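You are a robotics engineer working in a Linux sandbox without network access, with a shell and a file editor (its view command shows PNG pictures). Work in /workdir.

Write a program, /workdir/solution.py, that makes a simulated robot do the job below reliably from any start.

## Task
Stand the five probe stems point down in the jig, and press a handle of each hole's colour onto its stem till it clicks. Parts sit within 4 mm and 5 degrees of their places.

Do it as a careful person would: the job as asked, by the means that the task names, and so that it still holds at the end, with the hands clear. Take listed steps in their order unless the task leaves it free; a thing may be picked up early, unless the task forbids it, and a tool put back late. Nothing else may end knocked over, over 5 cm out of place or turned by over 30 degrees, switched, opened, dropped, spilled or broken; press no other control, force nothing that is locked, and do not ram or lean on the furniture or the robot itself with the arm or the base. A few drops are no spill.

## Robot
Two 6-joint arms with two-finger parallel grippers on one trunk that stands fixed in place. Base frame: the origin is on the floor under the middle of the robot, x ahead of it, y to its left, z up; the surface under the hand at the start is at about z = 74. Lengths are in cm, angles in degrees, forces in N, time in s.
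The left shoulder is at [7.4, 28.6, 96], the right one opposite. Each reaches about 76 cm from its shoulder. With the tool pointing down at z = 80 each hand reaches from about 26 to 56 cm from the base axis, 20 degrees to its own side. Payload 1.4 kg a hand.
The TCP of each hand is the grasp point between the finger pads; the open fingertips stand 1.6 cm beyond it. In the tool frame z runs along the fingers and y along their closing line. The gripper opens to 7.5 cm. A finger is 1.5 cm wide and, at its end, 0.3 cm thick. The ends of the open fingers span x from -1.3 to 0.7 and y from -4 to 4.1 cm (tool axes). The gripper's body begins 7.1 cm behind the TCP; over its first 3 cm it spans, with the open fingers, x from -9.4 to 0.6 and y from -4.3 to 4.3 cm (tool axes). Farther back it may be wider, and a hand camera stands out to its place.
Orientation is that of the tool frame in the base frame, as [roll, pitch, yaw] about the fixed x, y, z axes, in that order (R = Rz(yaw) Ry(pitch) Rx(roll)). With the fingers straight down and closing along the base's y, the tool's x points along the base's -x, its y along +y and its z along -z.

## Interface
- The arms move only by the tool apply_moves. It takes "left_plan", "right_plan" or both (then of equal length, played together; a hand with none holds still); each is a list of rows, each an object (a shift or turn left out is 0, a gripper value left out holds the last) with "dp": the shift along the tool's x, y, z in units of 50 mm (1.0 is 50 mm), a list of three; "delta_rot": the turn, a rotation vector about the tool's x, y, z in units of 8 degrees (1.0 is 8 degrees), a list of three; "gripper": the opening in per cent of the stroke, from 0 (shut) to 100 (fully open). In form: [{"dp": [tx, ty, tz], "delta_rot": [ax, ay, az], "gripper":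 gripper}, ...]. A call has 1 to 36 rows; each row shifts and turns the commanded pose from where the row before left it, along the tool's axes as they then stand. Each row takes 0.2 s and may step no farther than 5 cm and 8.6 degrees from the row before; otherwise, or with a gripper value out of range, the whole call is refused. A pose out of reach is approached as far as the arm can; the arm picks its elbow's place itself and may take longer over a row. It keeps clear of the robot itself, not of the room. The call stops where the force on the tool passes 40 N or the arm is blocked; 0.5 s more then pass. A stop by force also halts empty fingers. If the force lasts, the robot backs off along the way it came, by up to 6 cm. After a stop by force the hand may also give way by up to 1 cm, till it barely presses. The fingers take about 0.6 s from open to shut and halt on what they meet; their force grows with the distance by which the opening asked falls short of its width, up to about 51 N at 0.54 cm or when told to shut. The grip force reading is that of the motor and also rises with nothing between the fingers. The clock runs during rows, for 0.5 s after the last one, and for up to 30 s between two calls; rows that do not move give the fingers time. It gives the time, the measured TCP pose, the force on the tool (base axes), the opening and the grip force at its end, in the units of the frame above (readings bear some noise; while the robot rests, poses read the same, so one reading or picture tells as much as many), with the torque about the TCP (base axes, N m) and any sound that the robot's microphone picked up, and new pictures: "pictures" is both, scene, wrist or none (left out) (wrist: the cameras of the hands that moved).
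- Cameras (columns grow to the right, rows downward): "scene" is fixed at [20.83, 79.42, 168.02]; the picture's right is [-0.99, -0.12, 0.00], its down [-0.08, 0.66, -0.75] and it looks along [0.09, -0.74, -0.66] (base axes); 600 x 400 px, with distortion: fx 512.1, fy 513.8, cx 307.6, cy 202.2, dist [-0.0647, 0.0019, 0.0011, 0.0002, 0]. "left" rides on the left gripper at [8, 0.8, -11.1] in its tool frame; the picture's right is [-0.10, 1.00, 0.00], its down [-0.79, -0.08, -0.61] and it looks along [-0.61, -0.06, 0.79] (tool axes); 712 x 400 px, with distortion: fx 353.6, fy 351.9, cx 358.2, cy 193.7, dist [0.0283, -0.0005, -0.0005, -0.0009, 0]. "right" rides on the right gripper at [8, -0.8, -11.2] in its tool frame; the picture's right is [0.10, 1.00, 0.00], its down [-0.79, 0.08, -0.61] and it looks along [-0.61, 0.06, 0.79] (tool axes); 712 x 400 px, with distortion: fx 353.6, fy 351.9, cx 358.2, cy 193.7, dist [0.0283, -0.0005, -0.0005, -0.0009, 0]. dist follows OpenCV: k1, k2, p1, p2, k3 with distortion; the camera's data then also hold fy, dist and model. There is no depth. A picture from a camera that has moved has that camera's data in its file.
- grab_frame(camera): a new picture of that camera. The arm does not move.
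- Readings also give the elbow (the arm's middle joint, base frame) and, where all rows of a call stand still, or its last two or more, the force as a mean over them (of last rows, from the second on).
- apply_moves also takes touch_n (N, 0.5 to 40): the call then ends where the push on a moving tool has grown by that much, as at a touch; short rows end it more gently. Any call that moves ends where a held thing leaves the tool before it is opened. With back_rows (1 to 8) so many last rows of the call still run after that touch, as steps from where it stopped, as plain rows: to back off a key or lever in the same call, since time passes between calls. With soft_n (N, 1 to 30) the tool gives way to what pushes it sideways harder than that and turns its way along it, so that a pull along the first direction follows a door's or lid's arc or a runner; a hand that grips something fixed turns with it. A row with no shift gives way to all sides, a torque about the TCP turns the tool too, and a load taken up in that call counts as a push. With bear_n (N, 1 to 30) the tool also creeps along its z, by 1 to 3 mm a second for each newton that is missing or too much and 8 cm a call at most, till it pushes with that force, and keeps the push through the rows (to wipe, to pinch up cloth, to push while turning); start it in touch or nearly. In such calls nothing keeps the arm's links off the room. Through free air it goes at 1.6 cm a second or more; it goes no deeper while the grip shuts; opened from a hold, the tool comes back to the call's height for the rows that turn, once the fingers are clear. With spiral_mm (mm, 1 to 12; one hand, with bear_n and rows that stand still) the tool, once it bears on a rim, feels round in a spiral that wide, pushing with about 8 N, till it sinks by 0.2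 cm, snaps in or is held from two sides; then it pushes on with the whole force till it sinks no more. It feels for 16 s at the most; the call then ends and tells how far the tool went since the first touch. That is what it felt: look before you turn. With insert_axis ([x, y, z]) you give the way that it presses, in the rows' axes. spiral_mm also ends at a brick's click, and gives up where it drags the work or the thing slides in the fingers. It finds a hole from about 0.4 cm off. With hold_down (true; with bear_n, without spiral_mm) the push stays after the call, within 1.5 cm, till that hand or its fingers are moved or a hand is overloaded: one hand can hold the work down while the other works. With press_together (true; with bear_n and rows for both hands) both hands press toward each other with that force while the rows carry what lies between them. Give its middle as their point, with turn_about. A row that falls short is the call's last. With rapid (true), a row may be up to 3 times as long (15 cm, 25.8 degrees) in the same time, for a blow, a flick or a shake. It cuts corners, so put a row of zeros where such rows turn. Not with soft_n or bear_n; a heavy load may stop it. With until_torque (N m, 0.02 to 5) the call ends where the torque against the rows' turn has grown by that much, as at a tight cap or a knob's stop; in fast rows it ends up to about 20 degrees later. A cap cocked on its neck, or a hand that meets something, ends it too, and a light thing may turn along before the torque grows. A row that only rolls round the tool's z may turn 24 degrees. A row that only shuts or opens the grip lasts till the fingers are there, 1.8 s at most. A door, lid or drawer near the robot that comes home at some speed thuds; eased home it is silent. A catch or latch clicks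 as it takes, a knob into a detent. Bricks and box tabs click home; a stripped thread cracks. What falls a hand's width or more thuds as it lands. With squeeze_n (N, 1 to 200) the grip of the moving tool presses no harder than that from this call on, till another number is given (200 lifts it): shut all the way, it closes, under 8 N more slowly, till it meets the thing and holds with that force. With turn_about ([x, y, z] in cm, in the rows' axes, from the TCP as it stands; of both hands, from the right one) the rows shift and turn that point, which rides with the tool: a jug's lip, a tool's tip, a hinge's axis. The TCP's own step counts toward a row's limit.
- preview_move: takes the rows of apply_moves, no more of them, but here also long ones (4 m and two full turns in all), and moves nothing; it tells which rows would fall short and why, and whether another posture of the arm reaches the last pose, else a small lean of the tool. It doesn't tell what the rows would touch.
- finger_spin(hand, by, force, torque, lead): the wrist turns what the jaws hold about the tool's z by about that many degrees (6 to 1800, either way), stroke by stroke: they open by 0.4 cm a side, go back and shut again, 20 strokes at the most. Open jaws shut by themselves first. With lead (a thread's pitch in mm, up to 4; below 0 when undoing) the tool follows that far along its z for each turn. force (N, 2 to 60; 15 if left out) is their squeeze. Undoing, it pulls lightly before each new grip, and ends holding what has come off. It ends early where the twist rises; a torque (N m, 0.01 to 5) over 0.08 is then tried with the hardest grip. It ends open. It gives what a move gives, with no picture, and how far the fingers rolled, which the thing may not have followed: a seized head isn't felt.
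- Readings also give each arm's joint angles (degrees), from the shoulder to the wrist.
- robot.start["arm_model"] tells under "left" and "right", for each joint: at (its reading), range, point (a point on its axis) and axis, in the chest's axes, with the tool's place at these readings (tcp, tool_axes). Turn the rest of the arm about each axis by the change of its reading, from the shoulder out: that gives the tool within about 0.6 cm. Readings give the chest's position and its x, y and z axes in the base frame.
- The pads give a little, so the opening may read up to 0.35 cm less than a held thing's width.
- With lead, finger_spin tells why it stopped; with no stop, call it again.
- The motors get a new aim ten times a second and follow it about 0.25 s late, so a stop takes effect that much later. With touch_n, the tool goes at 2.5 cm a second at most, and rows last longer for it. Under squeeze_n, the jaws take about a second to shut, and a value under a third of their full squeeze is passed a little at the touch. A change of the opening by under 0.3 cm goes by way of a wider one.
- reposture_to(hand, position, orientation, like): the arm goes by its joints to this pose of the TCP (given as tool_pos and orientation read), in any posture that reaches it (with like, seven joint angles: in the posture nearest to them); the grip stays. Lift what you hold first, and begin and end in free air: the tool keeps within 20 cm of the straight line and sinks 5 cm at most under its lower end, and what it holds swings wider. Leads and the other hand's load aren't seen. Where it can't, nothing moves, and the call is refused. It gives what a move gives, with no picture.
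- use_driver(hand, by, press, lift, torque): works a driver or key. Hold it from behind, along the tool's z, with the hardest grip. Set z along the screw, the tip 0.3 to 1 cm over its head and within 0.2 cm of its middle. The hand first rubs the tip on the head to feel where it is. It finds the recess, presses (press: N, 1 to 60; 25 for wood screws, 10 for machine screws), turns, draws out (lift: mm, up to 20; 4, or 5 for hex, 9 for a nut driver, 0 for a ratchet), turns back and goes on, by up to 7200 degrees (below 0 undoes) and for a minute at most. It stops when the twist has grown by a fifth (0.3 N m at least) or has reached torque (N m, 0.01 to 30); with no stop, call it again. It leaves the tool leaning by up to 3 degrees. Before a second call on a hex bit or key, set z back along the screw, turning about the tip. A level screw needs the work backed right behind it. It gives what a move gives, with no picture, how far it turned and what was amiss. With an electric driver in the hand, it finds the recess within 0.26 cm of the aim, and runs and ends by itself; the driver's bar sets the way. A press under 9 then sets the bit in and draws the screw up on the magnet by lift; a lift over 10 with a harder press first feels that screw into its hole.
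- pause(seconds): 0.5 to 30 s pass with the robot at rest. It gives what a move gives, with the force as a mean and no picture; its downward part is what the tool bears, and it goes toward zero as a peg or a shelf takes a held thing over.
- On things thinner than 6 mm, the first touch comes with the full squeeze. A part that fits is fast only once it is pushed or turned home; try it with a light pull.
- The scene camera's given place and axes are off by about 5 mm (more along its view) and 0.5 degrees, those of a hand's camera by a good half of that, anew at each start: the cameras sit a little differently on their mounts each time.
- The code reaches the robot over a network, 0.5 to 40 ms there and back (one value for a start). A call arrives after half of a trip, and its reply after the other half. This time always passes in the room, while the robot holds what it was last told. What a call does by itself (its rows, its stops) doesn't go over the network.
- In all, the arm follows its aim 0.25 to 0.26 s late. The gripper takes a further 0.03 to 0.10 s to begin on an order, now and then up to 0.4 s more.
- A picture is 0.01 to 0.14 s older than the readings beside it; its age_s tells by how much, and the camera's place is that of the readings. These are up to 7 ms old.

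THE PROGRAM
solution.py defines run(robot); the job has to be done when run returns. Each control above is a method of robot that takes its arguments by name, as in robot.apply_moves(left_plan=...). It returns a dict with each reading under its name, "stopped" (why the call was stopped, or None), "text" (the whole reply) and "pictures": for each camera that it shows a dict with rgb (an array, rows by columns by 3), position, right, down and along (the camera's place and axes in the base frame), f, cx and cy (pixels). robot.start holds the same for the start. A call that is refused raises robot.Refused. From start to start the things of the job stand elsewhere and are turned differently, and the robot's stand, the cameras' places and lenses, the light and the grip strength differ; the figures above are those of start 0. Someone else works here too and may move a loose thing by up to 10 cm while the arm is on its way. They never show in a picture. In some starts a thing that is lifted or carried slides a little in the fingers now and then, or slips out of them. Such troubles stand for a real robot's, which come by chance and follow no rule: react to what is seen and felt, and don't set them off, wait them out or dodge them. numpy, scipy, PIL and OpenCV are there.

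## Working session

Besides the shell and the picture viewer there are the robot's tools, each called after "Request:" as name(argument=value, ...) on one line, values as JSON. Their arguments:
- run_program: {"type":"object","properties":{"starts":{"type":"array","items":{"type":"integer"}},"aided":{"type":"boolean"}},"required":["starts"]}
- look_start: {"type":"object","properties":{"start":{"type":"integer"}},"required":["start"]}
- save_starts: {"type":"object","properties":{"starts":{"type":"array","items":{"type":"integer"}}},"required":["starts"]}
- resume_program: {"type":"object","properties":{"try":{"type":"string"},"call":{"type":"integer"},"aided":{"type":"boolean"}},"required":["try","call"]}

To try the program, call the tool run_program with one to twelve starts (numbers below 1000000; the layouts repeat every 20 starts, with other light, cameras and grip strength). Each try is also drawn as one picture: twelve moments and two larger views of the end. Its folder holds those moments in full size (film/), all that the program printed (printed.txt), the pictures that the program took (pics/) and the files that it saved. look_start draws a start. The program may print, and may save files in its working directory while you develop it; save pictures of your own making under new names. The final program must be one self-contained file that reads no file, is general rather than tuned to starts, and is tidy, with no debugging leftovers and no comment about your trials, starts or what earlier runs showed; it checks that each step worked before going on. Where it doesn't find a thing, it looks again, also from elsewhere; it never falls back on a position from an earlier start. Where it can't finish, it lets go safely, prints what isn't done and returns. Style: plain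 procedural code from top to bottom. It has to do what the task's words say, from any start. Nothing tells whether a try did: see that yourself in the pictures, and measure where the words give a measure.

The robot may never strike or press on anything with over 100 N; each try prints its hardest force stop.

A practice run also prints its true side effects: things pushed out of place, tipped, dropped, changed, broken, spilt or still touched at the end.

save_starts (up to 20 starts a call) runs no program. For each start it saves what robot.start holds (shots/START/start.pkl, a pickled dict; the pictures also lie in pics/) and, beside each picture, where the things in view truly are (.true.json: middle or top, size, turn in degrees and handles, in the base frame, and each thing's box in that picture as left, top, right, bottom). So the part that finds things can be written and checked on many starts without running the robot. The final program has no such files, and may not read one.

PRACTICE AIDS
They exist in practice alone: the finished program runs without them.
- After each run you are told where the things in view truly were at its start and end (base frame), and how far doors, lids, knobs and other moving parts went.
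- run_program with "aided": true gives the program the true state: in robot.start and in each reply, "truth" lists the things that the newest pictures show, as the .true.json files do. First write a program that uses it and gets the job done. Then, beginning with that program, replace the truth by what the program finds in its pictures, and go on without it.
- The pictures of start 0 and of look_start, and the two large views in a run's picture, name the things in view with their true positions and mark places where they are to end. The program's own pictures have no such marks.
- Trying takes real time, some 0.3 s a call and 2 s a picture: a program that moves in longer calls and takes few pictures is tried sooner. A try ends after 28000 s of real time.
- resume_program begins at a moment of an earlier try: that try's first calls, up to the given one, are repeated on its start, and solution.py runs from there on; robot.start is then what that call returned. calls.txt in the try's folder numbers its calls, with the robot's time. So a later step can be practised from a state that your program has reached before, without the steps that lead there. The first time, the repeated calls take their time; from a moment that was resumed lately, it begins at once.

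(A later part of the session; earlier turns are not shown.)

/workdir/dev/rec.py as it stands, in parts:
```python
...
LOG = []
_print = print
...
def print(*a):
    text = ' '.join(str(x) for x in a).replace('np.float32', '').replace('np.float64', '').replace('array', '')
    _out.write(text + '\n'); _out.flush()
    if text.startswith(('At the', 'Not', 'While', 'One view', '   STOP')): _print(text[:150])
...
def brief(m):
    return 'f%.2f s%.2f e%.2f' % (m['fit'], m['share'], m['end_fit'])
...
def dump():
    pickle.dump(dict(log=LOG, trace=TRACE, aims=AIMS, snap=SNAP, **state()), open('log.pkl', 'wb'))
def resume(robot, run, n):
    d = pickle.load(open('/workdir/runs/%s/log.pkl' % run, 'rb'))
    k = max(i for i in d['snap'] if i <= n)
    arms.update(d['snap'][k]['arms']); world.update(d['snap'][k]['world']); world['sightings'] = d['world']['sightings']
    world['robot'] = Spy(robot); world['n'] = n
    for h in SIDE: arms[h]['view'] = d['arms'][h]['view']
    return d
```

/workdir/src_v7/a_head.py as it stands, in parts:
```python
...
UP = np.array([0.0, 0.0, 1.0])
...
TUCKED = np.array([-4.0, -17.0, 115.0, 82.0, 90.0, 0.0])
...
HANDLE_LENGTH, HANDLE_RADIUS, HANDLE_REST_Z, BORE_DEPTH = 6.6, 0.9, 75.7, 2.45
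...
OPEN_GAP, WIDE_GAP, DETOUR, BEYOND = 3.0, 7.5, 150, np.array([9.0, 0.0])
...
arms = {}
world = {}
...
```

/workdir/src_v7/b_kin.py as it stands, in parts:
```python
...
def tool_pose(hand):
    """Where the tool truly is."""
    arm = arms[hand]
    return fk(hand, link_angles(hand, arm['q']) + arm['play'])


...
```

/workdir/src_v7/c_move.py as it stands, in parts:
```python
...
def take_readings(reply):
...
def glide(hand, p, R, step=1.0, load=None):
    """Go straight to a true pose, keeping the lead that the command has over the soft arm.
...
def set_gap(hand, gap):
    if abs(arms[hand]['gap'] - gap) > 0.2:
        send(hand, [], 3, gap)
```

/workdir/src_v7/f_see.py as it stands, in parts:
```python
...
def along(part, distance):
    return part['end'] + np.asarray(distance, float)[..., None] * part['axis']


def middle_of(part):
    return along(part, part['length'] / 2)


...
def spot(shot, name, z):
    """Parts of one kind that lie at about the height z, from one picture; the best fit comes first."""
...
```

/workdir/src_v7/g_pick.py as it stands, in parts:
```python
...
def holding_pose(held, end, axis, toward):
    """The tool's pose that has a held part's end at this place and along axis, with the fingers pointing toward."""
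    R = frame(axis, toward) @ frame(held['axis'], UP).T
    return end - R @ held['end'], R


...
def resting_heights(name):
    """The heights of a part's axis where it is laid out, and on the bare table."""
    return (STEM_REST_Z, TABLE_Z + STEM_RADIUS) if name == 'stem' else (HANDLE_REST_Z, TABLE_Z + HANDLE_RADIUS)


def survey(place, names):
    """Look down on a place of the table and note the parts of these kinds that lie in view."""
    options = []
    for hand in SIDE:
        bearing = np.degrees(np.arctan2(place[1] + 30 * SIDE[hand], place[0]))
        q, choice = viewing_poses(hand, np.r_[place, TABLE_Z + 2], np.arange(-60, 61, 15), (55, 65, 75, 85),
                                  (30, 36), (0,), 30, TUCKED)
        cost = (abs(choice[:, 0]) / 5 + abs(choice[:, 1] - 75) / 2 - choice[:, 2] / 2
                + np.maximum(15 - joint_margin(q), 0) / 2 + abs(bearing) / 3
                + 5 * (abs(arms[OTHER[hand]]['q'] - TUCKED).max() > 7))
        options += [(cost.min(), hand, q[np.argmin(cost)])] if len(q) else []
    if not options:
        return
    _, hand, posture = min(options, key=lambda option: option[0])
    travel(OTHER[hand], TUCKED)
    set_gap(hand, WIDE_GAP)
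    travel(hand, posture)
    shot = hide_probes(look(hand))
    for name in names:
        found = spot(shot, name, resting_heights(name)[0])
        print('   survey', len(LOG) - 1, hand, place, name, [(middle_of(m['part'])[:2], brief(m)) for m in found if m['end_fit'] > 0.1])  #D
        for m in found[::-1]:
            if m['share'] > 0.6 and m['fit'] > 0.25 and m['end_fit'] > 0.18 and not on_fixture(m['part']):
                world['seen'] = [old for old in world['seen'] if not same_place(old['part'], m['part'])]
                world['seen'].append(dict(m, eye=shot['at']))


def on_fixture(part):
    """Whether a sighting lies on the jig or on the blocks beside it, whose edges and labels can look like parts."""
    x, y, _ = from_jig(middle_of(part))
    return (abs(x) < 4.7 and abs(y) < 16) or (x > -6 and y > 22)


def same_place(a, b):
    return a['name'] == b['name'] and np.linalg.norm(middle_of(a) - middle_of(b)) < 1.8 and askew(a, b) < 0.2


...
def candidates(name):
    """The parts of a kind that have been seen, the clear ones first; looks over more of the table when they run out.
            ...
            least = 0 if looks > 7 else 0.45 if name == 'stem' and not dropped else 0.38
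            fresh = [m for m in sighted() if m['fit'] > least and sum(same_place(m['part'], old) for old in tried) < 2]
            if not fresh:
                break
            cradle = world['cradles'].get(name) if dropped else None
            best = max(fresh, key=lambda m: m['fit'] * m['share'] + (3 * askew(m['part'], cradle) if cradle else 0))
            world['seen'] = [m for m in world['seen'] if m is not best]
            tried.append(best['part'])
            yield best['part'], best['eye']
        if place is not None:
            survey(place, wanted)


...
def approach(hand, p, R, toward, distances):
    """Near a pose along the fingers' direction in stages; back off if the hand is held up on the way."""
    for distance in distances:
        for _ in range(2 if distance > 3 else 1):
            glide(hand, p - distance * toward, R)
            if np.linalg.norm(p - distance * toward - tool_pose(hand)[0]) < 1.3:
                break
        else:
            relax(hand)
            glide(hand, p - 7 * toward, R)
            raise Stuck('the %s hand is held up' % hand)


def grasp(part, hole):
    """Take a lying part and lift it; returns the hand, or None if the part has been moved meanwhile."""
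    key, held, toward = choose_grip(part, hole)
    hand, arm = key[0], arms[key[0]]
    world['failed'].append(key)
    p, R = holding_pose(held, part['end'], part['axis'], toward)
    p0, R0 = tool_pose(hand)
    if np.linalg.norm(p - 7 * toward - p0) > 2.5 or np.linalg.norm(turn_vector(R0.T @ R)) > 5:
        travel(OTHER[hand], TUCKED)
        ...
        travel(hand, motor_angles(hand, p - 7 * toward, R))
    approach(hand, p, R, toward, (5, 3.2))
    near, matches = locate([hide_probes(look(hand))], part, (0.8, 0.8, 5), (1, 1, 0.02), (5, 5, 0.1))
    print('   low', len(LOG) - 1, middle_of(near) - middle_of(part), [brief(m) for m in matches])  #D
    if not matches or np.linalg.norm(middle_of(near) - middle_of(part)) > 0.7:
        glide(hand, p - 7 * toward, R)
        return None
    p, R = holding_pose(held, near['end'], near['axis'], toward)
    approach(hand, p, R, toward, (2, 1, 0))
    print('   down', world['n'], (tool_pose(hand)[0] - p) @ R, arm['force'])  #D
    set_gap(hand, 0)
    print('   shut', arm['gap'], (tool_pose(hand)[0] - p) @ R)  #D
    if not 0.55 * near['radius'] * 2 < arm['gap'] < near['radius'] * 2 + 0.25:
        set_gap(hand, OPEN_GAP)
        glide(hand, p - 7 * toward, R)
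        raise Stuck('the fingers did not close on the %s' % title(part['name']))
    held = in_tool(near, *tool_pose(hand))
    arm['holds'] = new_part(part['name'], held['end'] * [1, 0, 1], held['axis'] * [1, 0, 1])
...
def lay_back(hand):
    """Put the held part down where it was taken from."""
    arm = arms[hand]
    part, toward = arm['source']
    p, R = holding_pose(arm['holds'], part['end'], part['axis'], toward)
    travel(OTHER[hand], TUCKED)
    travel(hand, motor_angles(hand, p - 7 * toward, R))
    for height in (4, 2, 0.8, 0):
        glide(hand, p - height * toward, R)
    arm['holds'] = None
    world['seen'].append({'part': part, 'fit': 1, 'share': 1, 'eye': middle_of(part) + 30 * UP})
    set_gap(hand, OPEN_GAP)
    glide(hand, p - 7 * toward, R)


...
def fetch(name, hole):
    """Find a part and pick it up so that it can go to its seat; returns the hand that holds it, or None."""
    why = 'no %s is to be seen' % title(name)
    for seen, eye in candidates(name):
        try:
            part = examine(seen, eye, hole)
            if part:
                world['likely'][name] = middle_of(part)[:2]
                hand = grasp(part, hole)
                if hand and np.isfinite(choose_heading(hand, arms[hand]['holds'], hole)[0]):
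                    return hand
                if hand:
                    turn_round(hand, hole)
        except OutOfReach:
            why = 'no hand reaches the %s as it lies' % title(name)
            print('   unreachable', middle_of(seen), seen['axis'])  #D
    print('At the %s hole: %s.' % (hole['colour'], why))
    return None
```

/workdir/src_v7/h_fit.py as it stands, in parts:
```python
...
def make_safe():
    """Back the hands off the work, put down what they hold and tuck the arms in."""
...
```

View /workdir/v/a.png

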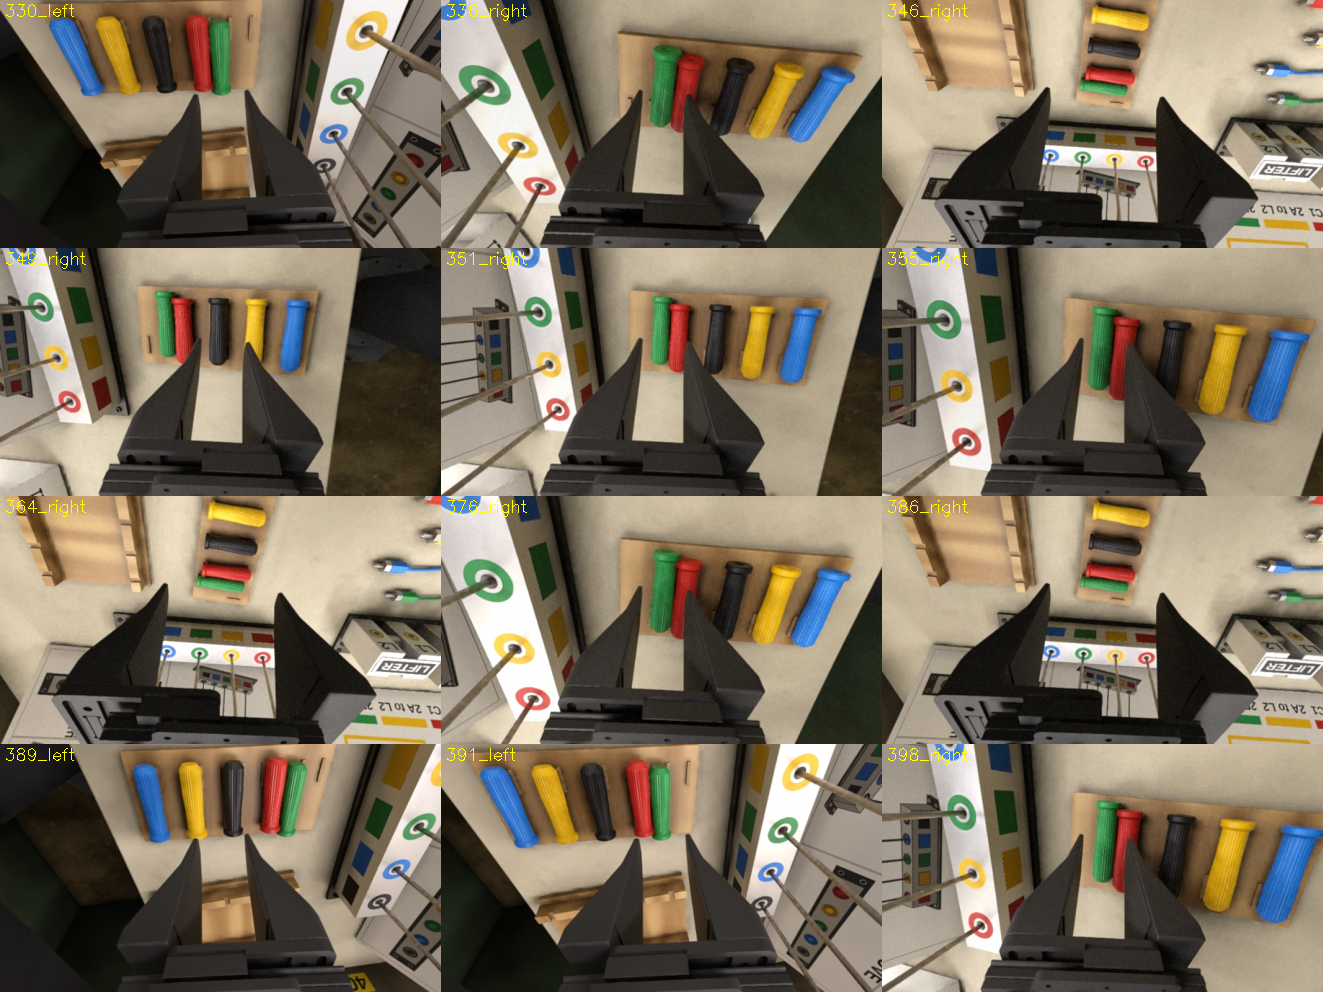

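```bash
cd /workdir && python3 - <<'E'
def edit(p,*pairs):
    s=open(p).read()
    for old,new in pairs:
        assert s.count(old)==1,(p,old)
        s=s.replace(old,new)
    open(p,'w').write(s)
s=open('src/g_pick.py').read()
a=s.index("    for name in names:\n        found = spot("); b=s.index("def on_fixture")
s=s[:a]+'''    found = [m for name in names for m in spot(shot, name, resting_heights(name)[0])[::-1]
             if m['share'] > 0.6 and m['fit'] > 0.25 and m['end_fit'] > 0.18 and not on_fixture(m['part'])]
    print('   survey', len(LOG) - 1, hand, place, [(m['part']['name'], middle_of(m['part'])[:2], brief(m)) for m in found])  #D
    for m in found:
        aside = side_step(m['part'], [other['part'] for other in found if other['part']['name'] != m['part']['name']])
        world['seen'] = [old for old in world['seen'] if not same_place(old['part'], m['part'])]
        world['seen'].append(dict(m, eye=shot['at'], aside=aside))


def side_step(part, others):
    """The shift of the open fingers that brings one of them down between a handle and another that lies against it."""
    at, across = middle_of(part), np.cross(UP, part['axis'])
    step = np.zeros(3)
    for other in others:
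        off = at - along(other, np.clip((at - other['end']) @ other['axis'], 0, other['length']))
        apart = np.linalg.norm(off)
        if apart < OPEN_GAP:
            step += np.sign(off @ across) * across * (OPEN_GAP + 0.3 - max(apart, 2 * HANDLE_RADIUS)) / 2
    return step


'''+s[b:]
open('src/g_pick.py','w').write(s)
edit('src/g_pick.py',
("            yield best['part'], best['eye']","            yield best['part'], best['eye'], best['aside']"),
("    for seen, eye in candidates(name):","    for seen, eye, aside in candidates(name):"),
("hand = grasp(part, hole)","hand = grasp(part, hole, aside)"),
("def grasp(part, hole):","def grasp(part, hole, aside):"),
("""    approach(hand, p, R, toward, (2, 1, 0))
""","""    print('   aside', aside)  #D
    p = p + aside
    approach(hand, p, R, toward, (2.6, 2, 1.5, 1, 0.5, 0) if aside.any() else (2, 1, 0))
"""),
("'eye': middle_of(part) + 30 * UP})","'eye': middle_of(part) + 30 * UP, 'aside': 0 * UP})"),
("""            if np.linalg.norm(p - distance * toward - tool_pose(hand)[0]) < 1.3:
""","""            print('      stage', distance, (tool_pose(hand)[0] - p + distance * toward) @ R, arms[hand]['force'])  #D
            if np.linalg.norm(p - distance * toward - tool_pose(hand)[0]) < 1.3:
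"""))
E
grep -n "^==" runs/035_start5182/log.txt | sed -n 5,7p; cat dev/inject.py | head -40
cat > dev/crowd.py <<'E'
def stage_drop(hand, name, target, lateral, height):
    """Development only: let the held handle fall beside another."""
    arm = arms[hand]; part, toward = arm['source']
    across = np.cross(UP, target['axis']); across *= np.sign(across[0])
    axis = target['axis'] * np.sign(target['axis'] @ part['axis'])
    end = middle_of(target) + lateral * across - axis * HANDLE_LENGTH / 2
    p, R = holding_pose(arm['holds'], end, axis, toward)
    for h in (7, 4, height, height): glide(hand, p - h * toward, R)
    arm['holds'] = None; set_gap(hand, 2.2); glide(hand, p - 7 * toward, R)
    world['dropped'] = name; world['likely'][name] = p[:2]
    make_safe()
def try_fetch(name):
    hole = [h for h in world['holes'] if h['colour'] == name][0]
    world['failed'] = [None and ()] * 0
    for attempt in range(4):
        try:
            hand = fetch(name, hole)
            _print('fetch', name, 'attempt', attempt, hand); print('GOT', name, attempt, hand); return hand
        except Stuck as trouble:
            print('At the', name, trouble); make_safe()
def where(name):
    world['seen'] = []
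    return None
def run(robot):
    try:
        resume(robot, '035_start5182', 262)
        take_readings(robot.start)
        for arm in arms.values(): arm.update(aim=TUCKED.copy(), holds=None)
        world['seen'] = []; world['dropped'] = 'green'; world['likely']['green'] = world['jig'][:2] + [-9, 2]
        name = 'green'
        for other, lateral in (('red', 1.5), ('red', 1.7), ('blue', -1.6), ('red', 1.6), ('black', 1.8), (None, 0)):
            hand = try_fetch(name)
            if not hand or not other: break
            target = [m['part'] for m in world['seen'] if m['part']['name'] == other]
            if not target: print('no target', other); target = [m['part'] for m in world['seen'] if m['part']['name'] == 'red']; lateral = 1.6
            stage_drop(hand, name, target[-1], lateral, 2.6)
        make_safe()
    finally:
        dump()
E
./build.sh dev/crowd.py
```

```text
90:== stem red n 217 t 371.5
124:== green green n 267 t 463.6
150:== red red n 313 t 531.4

RNG = None; DROPPED = set()
_send2 = send
def send(hand, postures, rest=1, gap=None):
    left = world.get('drop')
    if arms[hand]['holds'] and left is not None and len(postures):
        if left < len(postures):
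            world['drop'] = None
            _send2(hand, postures[:left + 1], 0)
            part = held_part(hand)
            print('   INJECT drop', part['name'], middle_of(part), part['axis'], 'n', world['n'])
            order('apply_moves', **{hand + '_plan': [{'gripper': 18 if part['name'] == 'stem' else 36}] * 4 + [{'gripper': 0}] * 4})
            check_holds()
            return _send2(hand, postures[left + 1:], rest)
        world['drop'] -= len(postures)
    return _send2(hand, postures, rest, gap)
_grasp = grasp
def grasp(part, hole):
    key = (part['name'], hole['colour'])
    world['drop'] = None
    if key not in DROPPED:
        DROPPED.add(key)
        if RNG.uniform() < SHARE: world['drop'] = int(RNG.integers(*ROWS))
    return _grasp(part, hole)
job = run
def run(robot):
    global RNG
    RNG = np.random.default_rng(int(abs(sum(robot.start['left_tool_pos']) * 1000 + robot.start['pictures']['scene']['rgb'].sum())) % 100000)
    try:
        job(robot)
    except globals().get('SystemExit0', ()):
        pass
    finally:
        dump()
```

```bash
cd /workdir && ls && cat build.sh && cat dev/crowd.py && diff -u src_v7/g_pick.py src/g_pick.py; for f in src/*.py; do cmp $f src_v7/$(basename $f); done
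```

```text
__pycache__
build.sh
dev
final.py
final_v1.py
pics
runs
shots
solution.py
src
src_v1
src_v2
src_v3
src_v4
src_v5
src_v6
src_v7
start0
v
#!/bin/bash
cd /workdir; cat src/[a-y]_*.py dev/rec.py "$@" > solution.py; python3 -m py_compile solution.py
def stage_drop(hand, name, target, lateral, height):
    """Development only: let the held handle fall beside another."""
    arm = arms[hand]; part, toward = arm['source']
    across = np.cross(UP, target['axis']); across *= np.sign(across[0])
    axis = target['axis'] * np.sign(target['axis'] @ part['axis'])
    end = middle_of(target) + lateral * across - axis * HANDLE_LENGTH / 2
    p, R = holding_pose(arm['holds'], end, axis, toward)
    for h in (7, 4, height, height): glide(hand, p - h * toward, R)
    arm['holds'] = None; set_gap(hand, 2.2); glide(hand, p - 7 * toward, R)
    world['dropped'] = name; world['likely'][name] = p[:2]
    make_safe()
def try_fetch(name):
    hole = [h for h in world['holes'] if h['colour'] == name][0]
    world['failed'] = [None and ()] * 0
    for attempt in range(4):
        try:
            hand = fetch(name, hole)
            _print('fetch', name, 'attempt', attempt, hand); print('GOT', name, attempt, hand); return hand
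        except Stuck as trouble:
            print('At the', name, trouble); make_safe()
def where(name):
    world['seen'] = []
    return None
def run(robot):
    try:
        resume(robot, '035_start5182', 262)
        take_readings(robot.start)
        for arm in arms.values(): arm.update(aim=TUCKED.copy(), holds=None)
        world['seen'] = []; world['dropped'] = 'green'; world['likely']['green'] = world['jig'][:2] + [-9, 2]
        name = 'green'
        for other, lateral in (('red', 1.5), ('red', 1.7), ('blue', -1.6), ('red', 1.6), ('black', 1.8), (None, 0)):
            hand = try_fetch(name)
            if not hand or not other: break
            target = [m['part'] for m in world['seen'] if m['part']['name'] == other]
            if not target: print('no target', other); target = [m['part'] for m in world['seen'] if m['part']['name'] == 'red']; lateral = 1.6
            stage_drop(hand, name, target[-1], lateral, 2.6)
        make_safe()
    finally:
        dump()
--- src_v7/g_pick.py	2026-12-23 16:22:34.013387262 +0000
+++ src/g_pick.py	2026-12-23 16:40:04.455757122 +0000
@@ -95,13 +95,25 @@
     set_gap(hand, WIDE_GAP)
     travel(hand, posture)
     shot = hide_probes(look(hand))
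-    for name in names:
-        found = spot(shot, name, resting_heights(name)[0])
-        print('   survey', len(LOG) - 1, hand, place, name, [(middle_of(m['part'])[:2], brief(m)) for m in found if m['end_fit'] > 0.1])  #D
-        for m in found[::-1]:
-            if m['share'] > 0.6 and m['fit'] > 0.25 and m['end_fit'] > 0.18 and not on_fixture(m['part']):
-                world['seen'] = [old for old in world['seen'] if not same_place(old['part'], m['part'])]
-                world['seen'].append(dict(m, eye=shot['at']))
+    found = [m for name in names for m in spot(shot, name, resting_heights(name)[0])[::-1]
+             if m['share'] > 0.6 and m['fit'] > 0.25 and m['end_fit'] > 0.18 and not on_fixture(m['part'])]
+    print('   survey', len(LOG) - 1, hand, place, [(m['part']['name'], middle_of(m['part'])[:2], brief(m)) for m in found])  #D
+    for m in found:
+        aside = side_step(m['part'], [other['part'] for other in found if other['part']['name'] != m['part']['name']])
+        world['seen'] = [old for old in world['seen'] if not same_place(old['part'], m['part'])]
+        world['seen'].append(dict(m, eye=shot['at'], aside=aside))
+
+
+def side_step(part, others):
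+    """The shift of the open fingers that brings one of them down between a handle and another that lies against it."""
+    at, across = middle_of(part), np.cross(UP, part['axis'])
+    step = np.zeros(3)
+    for other in others:
+        off = at - along(other, np.clip((at - other['end']) @ other['axis'], 0, other['length']))
+        apart = np.linalg.norm(off)
+        if apart < OPEN_GAP:
+            step += np.sign(off @ across) * across * (OPEN_GAP + 0.3 - max(apart, 2 * HANDLE_RADIUS)) / 2
+    return step
 
 
 def on_fixture(part):
@@ -163,7 +175,7 @@
             best = max(fresh, key=lambda m: m['fit'] * m['share'] + (3 * askew(m['part'], cradle) if cradle else 0))
             world['seen'] = [m for m in world['seen'] if m is not best]
             tried.append(best['part'])
-            yield best['part'], best['eye']
+            yield best['part'], best['eye'], best['aside']
         if place is not None:
             survey(place, wanted)
 
@@ -201,6 +213,7 @@
     for distance in distances:
         for _ in range(2 if distance > 3 else 1):
             glide(hand, p - distance * toward, R)
+            print('      stage', distance, (tool_pose(hand)[0] - p + distance * toward) @ R, arms[hand]['force'])  #D
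             if np.linalg.norm(p - distance * toward - tool_pose(hand)[0]) < 1.3:
                 break
         else:
@@ -209,7 +222,7 @@
             raise Stuck('the %s hand is held up' % hand)
 
 
-def grasp(part, hole):
+def grasp(part, hole, aside):
     """Take a lying part and lift it; returns the hand, or None if the part has been moved meanwhile."""
     key, held, toward = choose_grip(part, hole)
     hand, arm = key[0], arms[key[0]]
@@ -227,7 +240,9 @@
         glide(hand, p - 7 * toward, R)
         return None
     p, R = holding_pose(held, near['end'], near['axis'], toward)
-    approach(hand, p, R, toward, (2, 1, 0))
+    print('   aside', aside)  #D
+    p = p + aside
+    approach(hand, p, R, toward, (2.6, 2, 1.5, 1, 0.5, 0) if aside.any() else (2, 1, 0))
     print('   down', world['n'], (tool_pose(hand)[0] - p) @ R, arm['force'])  #D
     set_gap(hand, 0)
     print('   shut', arm['gap'], (tool_pose(hand)[0] - p) @ R)  #D
@@ -258,7 +273,7 @@
     for height in (4, 2, 0.8, 0):
         glide(hand, p - height * toward, R)
     arm['holds'] = None
-    world['seen'].append({'part': part, 'fit': 1, 'share': 1, 'eye': middle_of(part) + 30 * UP})
+    world['seen'].append({'part': part, 'fit': 1, 'share': 1, 'eye': middle_of(part) + 30 * UP, 'aside': 0 * UP})
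     set_gap(hand, OPEN_GAP)
     glide(hand, p - 7 * toward, R)
 
@@ -288,12 +303,12 @@
 def fetch(name, hole):
     """Find a part and pick it up so that it can go to its seat; returns the hand that holds it, or None."""
     why = 'no %s is to be seen' % title(name)
-    for seen, eye in candidates(name):
+    for seen, eye, aside in candidates(name):
         try:
             part = examine(seen, eye, hole)
             if part:
                 world['likely'][name] = middle_of(part)[:2]
-                hand = grasp(part, hole)
+                hand = grasp(part, hole, aside)
                 if hand and np.isfinite(choose_heading(hand, arms[hand]['holds'], hole)[0]):
                     return hand
                 if hand:
src/g_pick.py src_v7/g_pick.py differ: byte 4709, line 98
```

```bash
cd /workdir && cat src/g_pick.py
```

```text
# ---------------------------------------------------------------- finding a part and picking it up

def holding_pose(held, end, axis, toward):
    """The tool's pose that has a held part's end at this place and along axis, with the fingers pointing toward."""
    R = frame(axis, toward) @ frame(held['axis'], UP).T
    return end - R @ held['end'], R


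def seat_of(hole):
    """Where the next part's end meets its seat, and how far it goes in."""
    if hole['filled']:
        return hole['at'] + (STEM_LENGTH - HOLE_DEPTH) * UP, BORE_DEPTH
    return hole['at'], HOLE_DEPTH - 0.8


def choose_heading(hand, held, hole):
    """The cost and the direction of the fingers with which a part so held best goes into its seat."""
    mouth, depth = seat_of(hole)
    angles = np.arange(-50.0, 51, 5)
    p, R = holding_pose(held, mouth, UP, heading(angles))
    q = np.array([motor_angles(hand, p + height * UP - back * R[..., 2], R)
                  for height, back in ((4, 0), (-depth, 0), (0, 5))])
    margin = joint_margin(q).min(0)
    room = clearance(hand, q, TUCKED, obstacles(hole)).min(0)
    cost = abs(angles - 20 * SIDE[hand]) / 4 + np.maximum(15 - margin, 0) + 15 * np.maximum(1.2 - room, 0)
    cost[(margin < 5) | (room < 0)] = np.inf
    return cost.min(), angles[np.argmin(cost)]


def grips(part, hole):
    """Ways to take a lying part, as (cost, (hand, lean, roll, slide), the part's place in the hand, the fingers' direction).

    A grip that cannot go on to the seat costs a detour: it only serves to turn the part round.
    """
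    stem = part['name'] == 'stem'
    down = frame(part['axis'], -UP)[:, 0]
    rolls = np.arange(-30.0, 31, 6)
    towards = mix(down, np.cross(part['axis'], down), rolls)
    flat = stem and middle_of(part)[2] < TABLE_Z + 1.3
    options = []
    leans, slides = ((0, 10, 20), (0, 4, -6)) if stem else ((-10, -5, 0, 10, 20, 30), (0,))
    for hand, way, lean, slide in product(SIDE, (1, -1), leans, slides):
        axis = -way * mix(heading(0.0), UP, lean)
        held = new_part(part['name'], (1.2 if flat else 0.35) * UP - (12 - 0.135 * lean + slide if stem else 3) * axis, axis)
        p, R = holding_pose(held, part['end'], part['axis'], towards)
        q = np.array([motor_angles(hand, p - height * towards, R) for height in (0, 7)])
        margin = joint_margin(q).min(0)
        room = clearance(hand, q, TUCKED, obstacles()[1:]).min(0)
        cost = (min(choose_heading(hand, held, hole)[0], DETOUR) + np.maximum(15 - margin, 0)
                + 3 * np.maximum(3.5 - room, 0) ** 2 + abs(rolls) * (8 if flat else 0.5 if stem else 1)
                + abs(lean - (5 if flat else 20)) / (2 if stem else 3) + max(-lean, 0) + 4 * abs(slide))
        for k in np.flatnonzero((margin > 4) & (room > 0)):
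            key = (hand, way * lean, rolls[k], slide)
            blame = sum(sum(a == b for a, b in zip(key, failed)) ** 2 for failed in world['failed'])
            shallower = 0 if stem else 0.025 * abs(rolls[k])
            options.append((cost[k] + 1.5 * blame, key, dict(held, end=held['end'] + shallower * UP), towards[k]))
            world.setdefault('rooms', {})[key] = room[k]  #D
    return sorted(options, key=lambda option: option[0])


def choose_grip(part, hole):
    options = grips(part, hole)
    if not options:
        raise OutOfReach
    print('   grip', options[0][:2], len(options), 'room %.1f' % world['rooms'][options[0][1]])  #D
    return options[0][1:]


def title(name):
    return name if name == 'stem' else name + ' handle'


def resting_heights(name):
    """The heights of a part's axis where it is laid out, and on the bare table."""
    return (STEM_REST_Z, TABLE_Z + STEM_RADIUS) if name == 'stem' else (HANDLE_REST_Z, TABLE_Z + HANDLE_RADIUS)


def survey(place, names):
    """Look down on a place of the table and note the parts of these kinds that lie in view."""
    options = []
    for hand in SIDE:
        bearing = np.degrees(np.arctan2(place[1] + 30 * SIDE[hand], place[0]))
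        q, choice = viewing_poses(hand, np.r_[place, TABLE_Z + 2], np.arange(-60, 61, 15), (55, 65, 75, 85),
                                  (30, 36), (0,), 30, TUCKED)
        cost = (abs(choice[:, 0]) / 5 + abs(choice[:, 1] - 75) / 2 - choice[:, 2] / 2
                + np.maximum(15 - joint_margin(q), 0) / 2 + abs(bearing) / 3
                + 5 * (abs(arms[OTHER[hand]]['q'] - TUCKED).max() > 7))
        options += [(cost.min(), hand, q[np.argmin(cost)])] if len(q) else []
    if not options:
        return
    _, hand, posture = min(options, key=lambda option: option[0])
    travel(OTHER[hand], TUCKED)
    set_gap(hand, WIDE_GAP)
    travel(hand, posture)
    shot = hide_probes(look(hand))
    found = [m for name in names for m in spot(shot, name, resting_heights(name)[0])[::-1]
             if m['share'] > 0.6 and m['fit'] > 0.25 and m['end_fit'] > 0.18 and not on_fixture(m['part'])]
    print('   survey', len(LOG) - 1, hand, place, [(m['part']['name'], middle_of(m['part'])[:2], brief(m)) for m in found])  #D
    for m in found:
        aside = side_step(m['part'], [other['part'] for other in found if other['part']['name'] != m['part']['name']])
        world['seen'] = [old for old in world['seen'] if not same_place(old['part'], m['part'])]
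        world['seen'].append(dict(m, eye=shot['at'], aside=aside))


def side_step(part, others):
    """The shift of the open fingers that brings one of them down between a handle and another that lies against it."""
    at, across = middle_of(part), np.cross(UP, part['axis'])
    step = np.zeros(3)
    for other in others:
        off = at - along(other, np.clip((at - other['end']) @ other['axis'], 0, other['length']))
        apart = np.linalg.norm(off)
        if apart < OPEN_GAP:
            step += np.sign(off @ across) * across * (OPEN_GAP + 0.3 - max(apart, 2 * HANDLE_RADIUS)) / 2
    return step


def on_fixture(part):
    """Whether a sighting lies on the jig or on the blocks beside it, whose edges and labels can look like parts."""
    x, y, _ = from_jig(middle_of(part))
    return (abs(x) < 4.7 and abs(y) < 16) or (x > -6 and y > 22)


def same_place(a, b):
    return a['name'] == b['name'] and np.linalg.norm(middle_of(a) - middle_of(b)) < 1.8 and askew(a, b) < 0.2


def askew(a, b):
    return np.linalg.norm(np.cross(a['axis'], b['axis']))


def likely_place(name):
    return world['likely'].get(name, world['jig'][:2] + [-14, -12 if name == 'stem' else 10])


def nearest_first():
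    """The holes, in the order of their handles' distance from the jig: the near ones need the most room."""
    try:
        survey(likely_place('handle'), COLOURS)
        survey(likely_place('handle') + BEYOND, COLOURS)
    except Stuck as trouble:
        print('While looking for the handles: %s.' % trouble)
    ahead = {m['part']['name']: middle_of(m['part'])[0] for m in sorted(world['seen'], key=lambda m: m['fit'])}
    return sorted(world['holes'], key=lambda hole: -ahead.get(hole['colour'], 0))


def candidates(name):
    """The parts of a kind that have been seen, the clear ones first; looks over more of the table when they run out.

    After a drop, all loose parts of the kind are looked for anew, and one that lies across the others comes first.
    """
    def sighted():
        return [m for m in world['seen'] if m['part']['name'] == name]

    likely = likely_place(name)
    places = [np.array([x, y]) for x in world['jig'][0] + np.arange(-26, 7, 10) for y in np.arange(-36, 37, 12)]
    places = [likely, likely + BEYOND] + sorted(places, key=lambda place: np.linalg.norm(place - likely))
    wanted = [name] if name == 'stem' else [hole['colour'] for hole in world['holes'] if not hole['capped']]
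    loose = sum(not hole['filled'] for hole in world['holes']) if name == 'stem' else 1
    dropped, world['dropped'] = world['dropped'] == name, None
    if dropped:
        world['seen'] = [m for m in world['seen'] if m['part']['name'] not in wanted]
        for place in places[:6]:
            if sum(m['fit'] > 0.4 for m in sighted()) < loose:
                survey(place, wanted)
    tried = []
    for looks, place in enumerate(places + [None]):
        while True:
            least = 0 if looks > 7 else 0.45 if name == 'stem' and not dropped else 0.38
            fresh = [m for m in sighted() if m['fit'] > least and sum(same_place(m['part'], old) for old in tried) < 2]
            if not fresh:
                break
            cradle = world['cradles'].get(name) if dropped else None
            best = max(fresh, key=lambda m: m['fit'] * m['share'] + (3 * askew(m['part'], cradle) if cradle else 0))
            world['seen'] = [m for m in world['seen'] if m is not best]
            tried.append(best['part'])
            yield best['part'], best['eye'], best['aside']
        if place is not None:
            survey(place, wanted)


def examine(part, eye, hole):
    """Fix a lying part's place from two near views; None if it is not where it was seen from the point eye."""
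    (hand, *_), held, toward = choose_grip(part, hole)
    p, R = holding_pose(held, part['end'], part['axis'], toward)
    sides = motor_angles(hand, p - 8 * toward + np.outer((6, -6, 4, -4), R[:, 1]), R)
    travel(OTHER[hand], TUCKED)
    set_gap(hand, OPEN_GAP)
    ease = np.minimum(np.minimum(joint_margin(sides) / 2, clearance(hand, sides)), [3.2, 3.2, 3, 3])
    shots = []
    for posture in [sides[np.argmax(ease)]] * int(ease.max() > 0.5) + [motor_angles(hand, p - 7 * toward, R)]:
        travel(hand, posture)
        shots.append(hide_probes(look(hand)))
    low = at_height(part, eye, resting_heights(part['name'])[1])
    guesses = (part, flipped(part), low, flipped(low))
    results = [locate(shots, guess, (1.3, 1.8, 7), (2, 2, 2), (10, 10, 10)) for guess in guesses]
    scores = [sum(m['fit'] * m['share'] for m in matches) for _, matches in results]
    part, matches = results[np.argmax(np.array(scores) / [1, 1.15, 1.1, 1.25])]
    print('   examine', len(LOG) - 1, hand, middle_of(part), part['axis'], [[brief(m) for m in ms] for _, ms in results]); truth(part)  #D
    if len(matches) < len(shots) or min(m['fit'] for m in matches) < 0.3:
        return None
    height = middle_of(part)[2]
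    level = min(resting_heights(part['name']), key=lambda level: abs(height - level))
    if part['name'] != 'stem' or (abs(height - level) < 1 and abs(part['axis'][2]) * STEM_LENGTH < 1):
        part = new_part(part['name'], np.r_[part['end'][:2], level], part['axis'] * [1, 1, 0])
        return locate(shots[-1:], part, (0.5, 0.6, 2), (1, 1, 0.02), (5, 5, 0.1))[0]
    return part if TABLE_Z - 1 < height < JIG_Z + 3 else None


def approach(hand, p, R, toward, distances):
    """Near a pose along the fingers' direction in stages; back off if the hand is held up on the way."""
    for distance in distances:
        for _ in range(2 if distance > 3 else 1):
            glide(hand, p - distance * toward, R)
            print('      stage', distance, (tool_pose(hand)[0] - p + distance * toward) @ R, arms[hand]['force'])  #D
            if np.linalg.norm(p - distance * toward - tool_pose(hand)[0]) < 1.3:
                break
        else:
            relax(hand)
            glide(hand, p - 7 * toward, R)
            raise Stuck('the %s hand is held up' % hand)


def grasp(part, hole, aside):
    """Take a lying part and lift it; returns the hand, or None if the part has been moved meanwhile."""
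    key, held, toward = choose_grip(part, hole)
    hand, arm = key[0], arms[key[0]]
    world['failed'].append(key)
    p, R = holding_pose(held, part['end'], part['axis'], toward)
    p0, R0 = tool_pose(hand)
    if np.linalg.norm(p - 7 * toward - p0) > 2.5 or np.linalg.norm(turn_vector(R0.T @ R)) > 5:
        travel(OTHER[hand], TUCKED)
        set_gap(hand, OPEN_GAP)
        travel(hand, motor_angles(hand, p - 7 * toward, R))
    approach(hand, p, R, toward, (5, 3.2))
    near, matches = locate([hide_probes(look(hand))], part, (0.8, 0.8, 5), (1, 1, 0.02), (5, 5, 0.1))
    print('   low', len(LOG) - 1, middle_of(near) - middle_of(part), [brief(m) for m in matches])  #D
    if not matches or np.linalg.norm(middle_of(near) - middle_of(part)) > 0.7:
        glide(hand, p - 7 * toward, R)
        return None
    p, R = holding_pose(held, near['end'], near['axis'], toward)
    print('   aside', aside)  #D
    p = p + aside
    approach(hand, p, R, toward, (2.6, 2, 1.5, 1, 0.5, 0) if aside.any() else (2, 1, 0))
    print('   down', world['n'], (tool_pose(hand)[0] - p) @ R, arm['force'])  #D
    set_gap(hand, 0)
    print('   shut', arm['gap'], (tool_pose(hand)[0] - p) @ R)  #D
    if not 0.55 * near['radius'] * 2 < arm['gap'] < near['radius'] * 2 + 0.25:
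        set_gap(hand, OPEN_GAP)
        glide(hand, p - 7 * toward, R)
        raise Stuck('the fingers did not close on the %s' % title(part['name']))
    held = in_tool(near, *tool_pose(hand))
    arm['holds'] = new_part(part['name'], held['end'] * [1, 0, 1], held['axis'] * [1, 0, 1])
    arm['source'] = (near, toward)
    world['cradles'].setdefault(near['name'], near)
    glide(hand, p - 8 * toward, R)
    pose = tool_pose(hand)
    seen, matches = locate([hide_probes(look(hand))], carried(arm['holds'], *pose),
                           (0.35, 0.4, 2), (0.1, 0.15, 0.03), (0.3, 0.7, 0.3), pose[1])
    arm['holds'] = in_tool(seen, *pose)
    print('   lifted', len(LOG) - 1, arm['holds']['end'], arm['holds']['axis'], [brief(m) for m in matches])  #D
    return hand


def lay_back(hand):
    """Put the held part down where it was taken from."""
    arm = arms[hand]
    part, toward = arm['source']
    p, R = holding_pose(arm['holds'], part['end'], part['axis'], toward)
    travel(OTHER[hand], TUCKED)
    travel(hand, motor_angles(hand, p - 7 * toward, R))
    for height in (4, 2, 0.8, 0):
        glide(hand, p - height * toward, R)
    arm['holds'] = None
    world['seen'].append({'part': part, 'fit': 1, 'share': 1, 'eye': middle_of(part) + 30 * UP, 'aside': 0 * UP})
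    set_gap(hand, OPEN_GAP)
    glide(hand, p - 7 * toward, R)


def turn_round(hand, hole):
    """Lay the held part down so that it can be taken in a better way: in its cradle, or turned where it lay."""
    arm = arms[hand]
    part, toward = arm['source']
    cradle = world['cradles'][part['name']]
    places = [(0, cradle, -UP), (0, flipped(cradle), -UP)]
    for angle in np.arange(-90.0, 91, 30):
        turned = carried(dict(part, end=part['end'] - middle_of(part)), middle_of(part), turn(angle * UP))
        places.append((30 + abs(angle) / 3, turned, turn(angle * UP) @ toward))
    least = DETOUR
    for effort, place, down in places:
        p, R = holding_pose(arm['holds'], place['end'], place['axis'], down)
        q = motor_angles(hand, p - np.outer((0, 4.5, 7), down), R)
        if (effort < least and joint_margin(q).min() > 4 and clearance(hand, q[1]) > 0
                and clearance(hand, q[0], TUCKED, obstacles()[1:]) > 0):
            for cost, *_ in grips(place, hole)[:1]:
                if cost + effort < least:
                    least, arm['source'] = cost + effort, (place, down)
    print('   TURN', middle_of(part), part['axis'], middle_of(arm['source'][0]), arm['source'][0]['axis'], least)  #D
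    lay_back(hand)


def fetch(name, hole):
    """Find a part and pick it up so that it can go to its seat; returns the hand that holds it, or None."""
    why = 'no %s is to be seen' % title(name)
    for seen, eye, aside in candidates(name):
        try:
            part = examine(seen, eye, hole)
            if part:
                world['likely'][name] = middle_of(part)[:2]
                hand = grasp(part, hole, aside)
                if hand and np.isfinite(choose_heading(hand, arms[hand]['holds'], hole)[0]):
                    return hand
                if hand:
                    turn_round(hand, hole)
        except OutOfReach:
            why = 'no hand reaches the %s as it lies' % title(name)
            print('   unreachable', middle_of(seen), seen['axis'])  #D
    print('At the %s hole: %s.' % (hole['colour'], why))
    return None
```

Request:
resume_program(try="034_start5182", call=280)

```text
start 5182: the program ran to its end; ended at 866 s after 220 calls; force stops 0; side effects: none; picture: runs/036_start5182/film.png
truly, at the start (base frame, cm): probe stem middle [28.9, -20.0, 76.6], turned 92.0 degrees; probe stem middle [32.5, -20.1, 76.6], turned 92.0 degrees; probe stem middle [36.1, -20.2, 76.6], turned 92.0 degrees; probe stem middle [39.7, -19.7, 76.6], turned 92.0 degrees; probe stem middle [43.3, -19.8, 76.6], turned 92.0 degrees; red handle middle [40.9, -2.1, 75.7], turned 80.0 degrees; yellow handle middle [33.7, -1.6, 75.7], turned 80.0 degrees; green handle middle [44.5, -2.4, 75.7], turned 80.0 degrees; blue handle middle [30.1, -1.4, 75.7], turned 80.0 degrees; black handle middle [37.3, -1.9, 75.7], turned 80.0 degrees; handle board middle [37.3, -1.9, 74.5], turned -94.0 degrees; stem rest middle [36.1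, -20.0, 75.4], turned -88.0 degrees; red hose plug middle [30.2, 19.9, 74.7], turned 90.0 degrees; blue hose plug middle [38.8, 19.9, 74.7], turned 90.0 degrees; yellow hose plug middle [34.5, 23.9, 74.7], turned 90.0 degrees; green hose plug middle [43.1, 23.9, 74.7], turned 90.0 degrees
truly, at the end (base frame, cm): probe stem middle [52.9, -5.0, 84.9], turned -165.0 degrees; probe stem middle [53.0, -14.6, 84.9], turned -157.0 degrees; probe stem middle [53.1, -9.9, 84.9], turned -163.0 degrees; probe stem middle [52.9, -0.2, 84.9], turned -162.0 degrees; probe stem middle [52.9, 4.5, 84.9], turned -158.0 degrees; red handle middle [43.2, -3.0, 75.7], turned 9.0 degrees; yellow handle middle [35.7, -1.7, 75.7], turned 78.0 degrees; green handle middle [41.4, -3.4, 75.7], turned 87.0 degrees; blue handle middle [32.2, -1.3, 75.7], turned 78.0 degrees; black handle middle [39.0, -2.1, 75.7], turned -8.0 degrees; red hose plug middle [30.2, 19.9, 74.7], turned 90.0 degrees; yellow hose plug middle [34.5, 23.9, 74.7], turned 90.0 degrees; stem rest middle [36.1, -20.0, 75.4], turned -89.0 degrees; blue hose plug middle [38.8, 19.9, 74.7], turned 90.0 degrees; green hose plug middle [43.1, 23.9, 74.7], turned 90.0 degrees; handle board middle [39.3, -2.0, 74.5], turned -96.0 degrees
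fetch green attempt 0 right
fetch green attempt 0 right
fetch green attempt 0 right
fetch green attempt 0 right
fetch green attempt 0 right
At the green the right hand is held up
At the green the right hand is held up
At the green the right hand is held up
   STOP 478 stopped in row 3 (right hand): the held thing left the tool; the commanded pose is now the measured one
At the green the fingers did not close on the green handle
```

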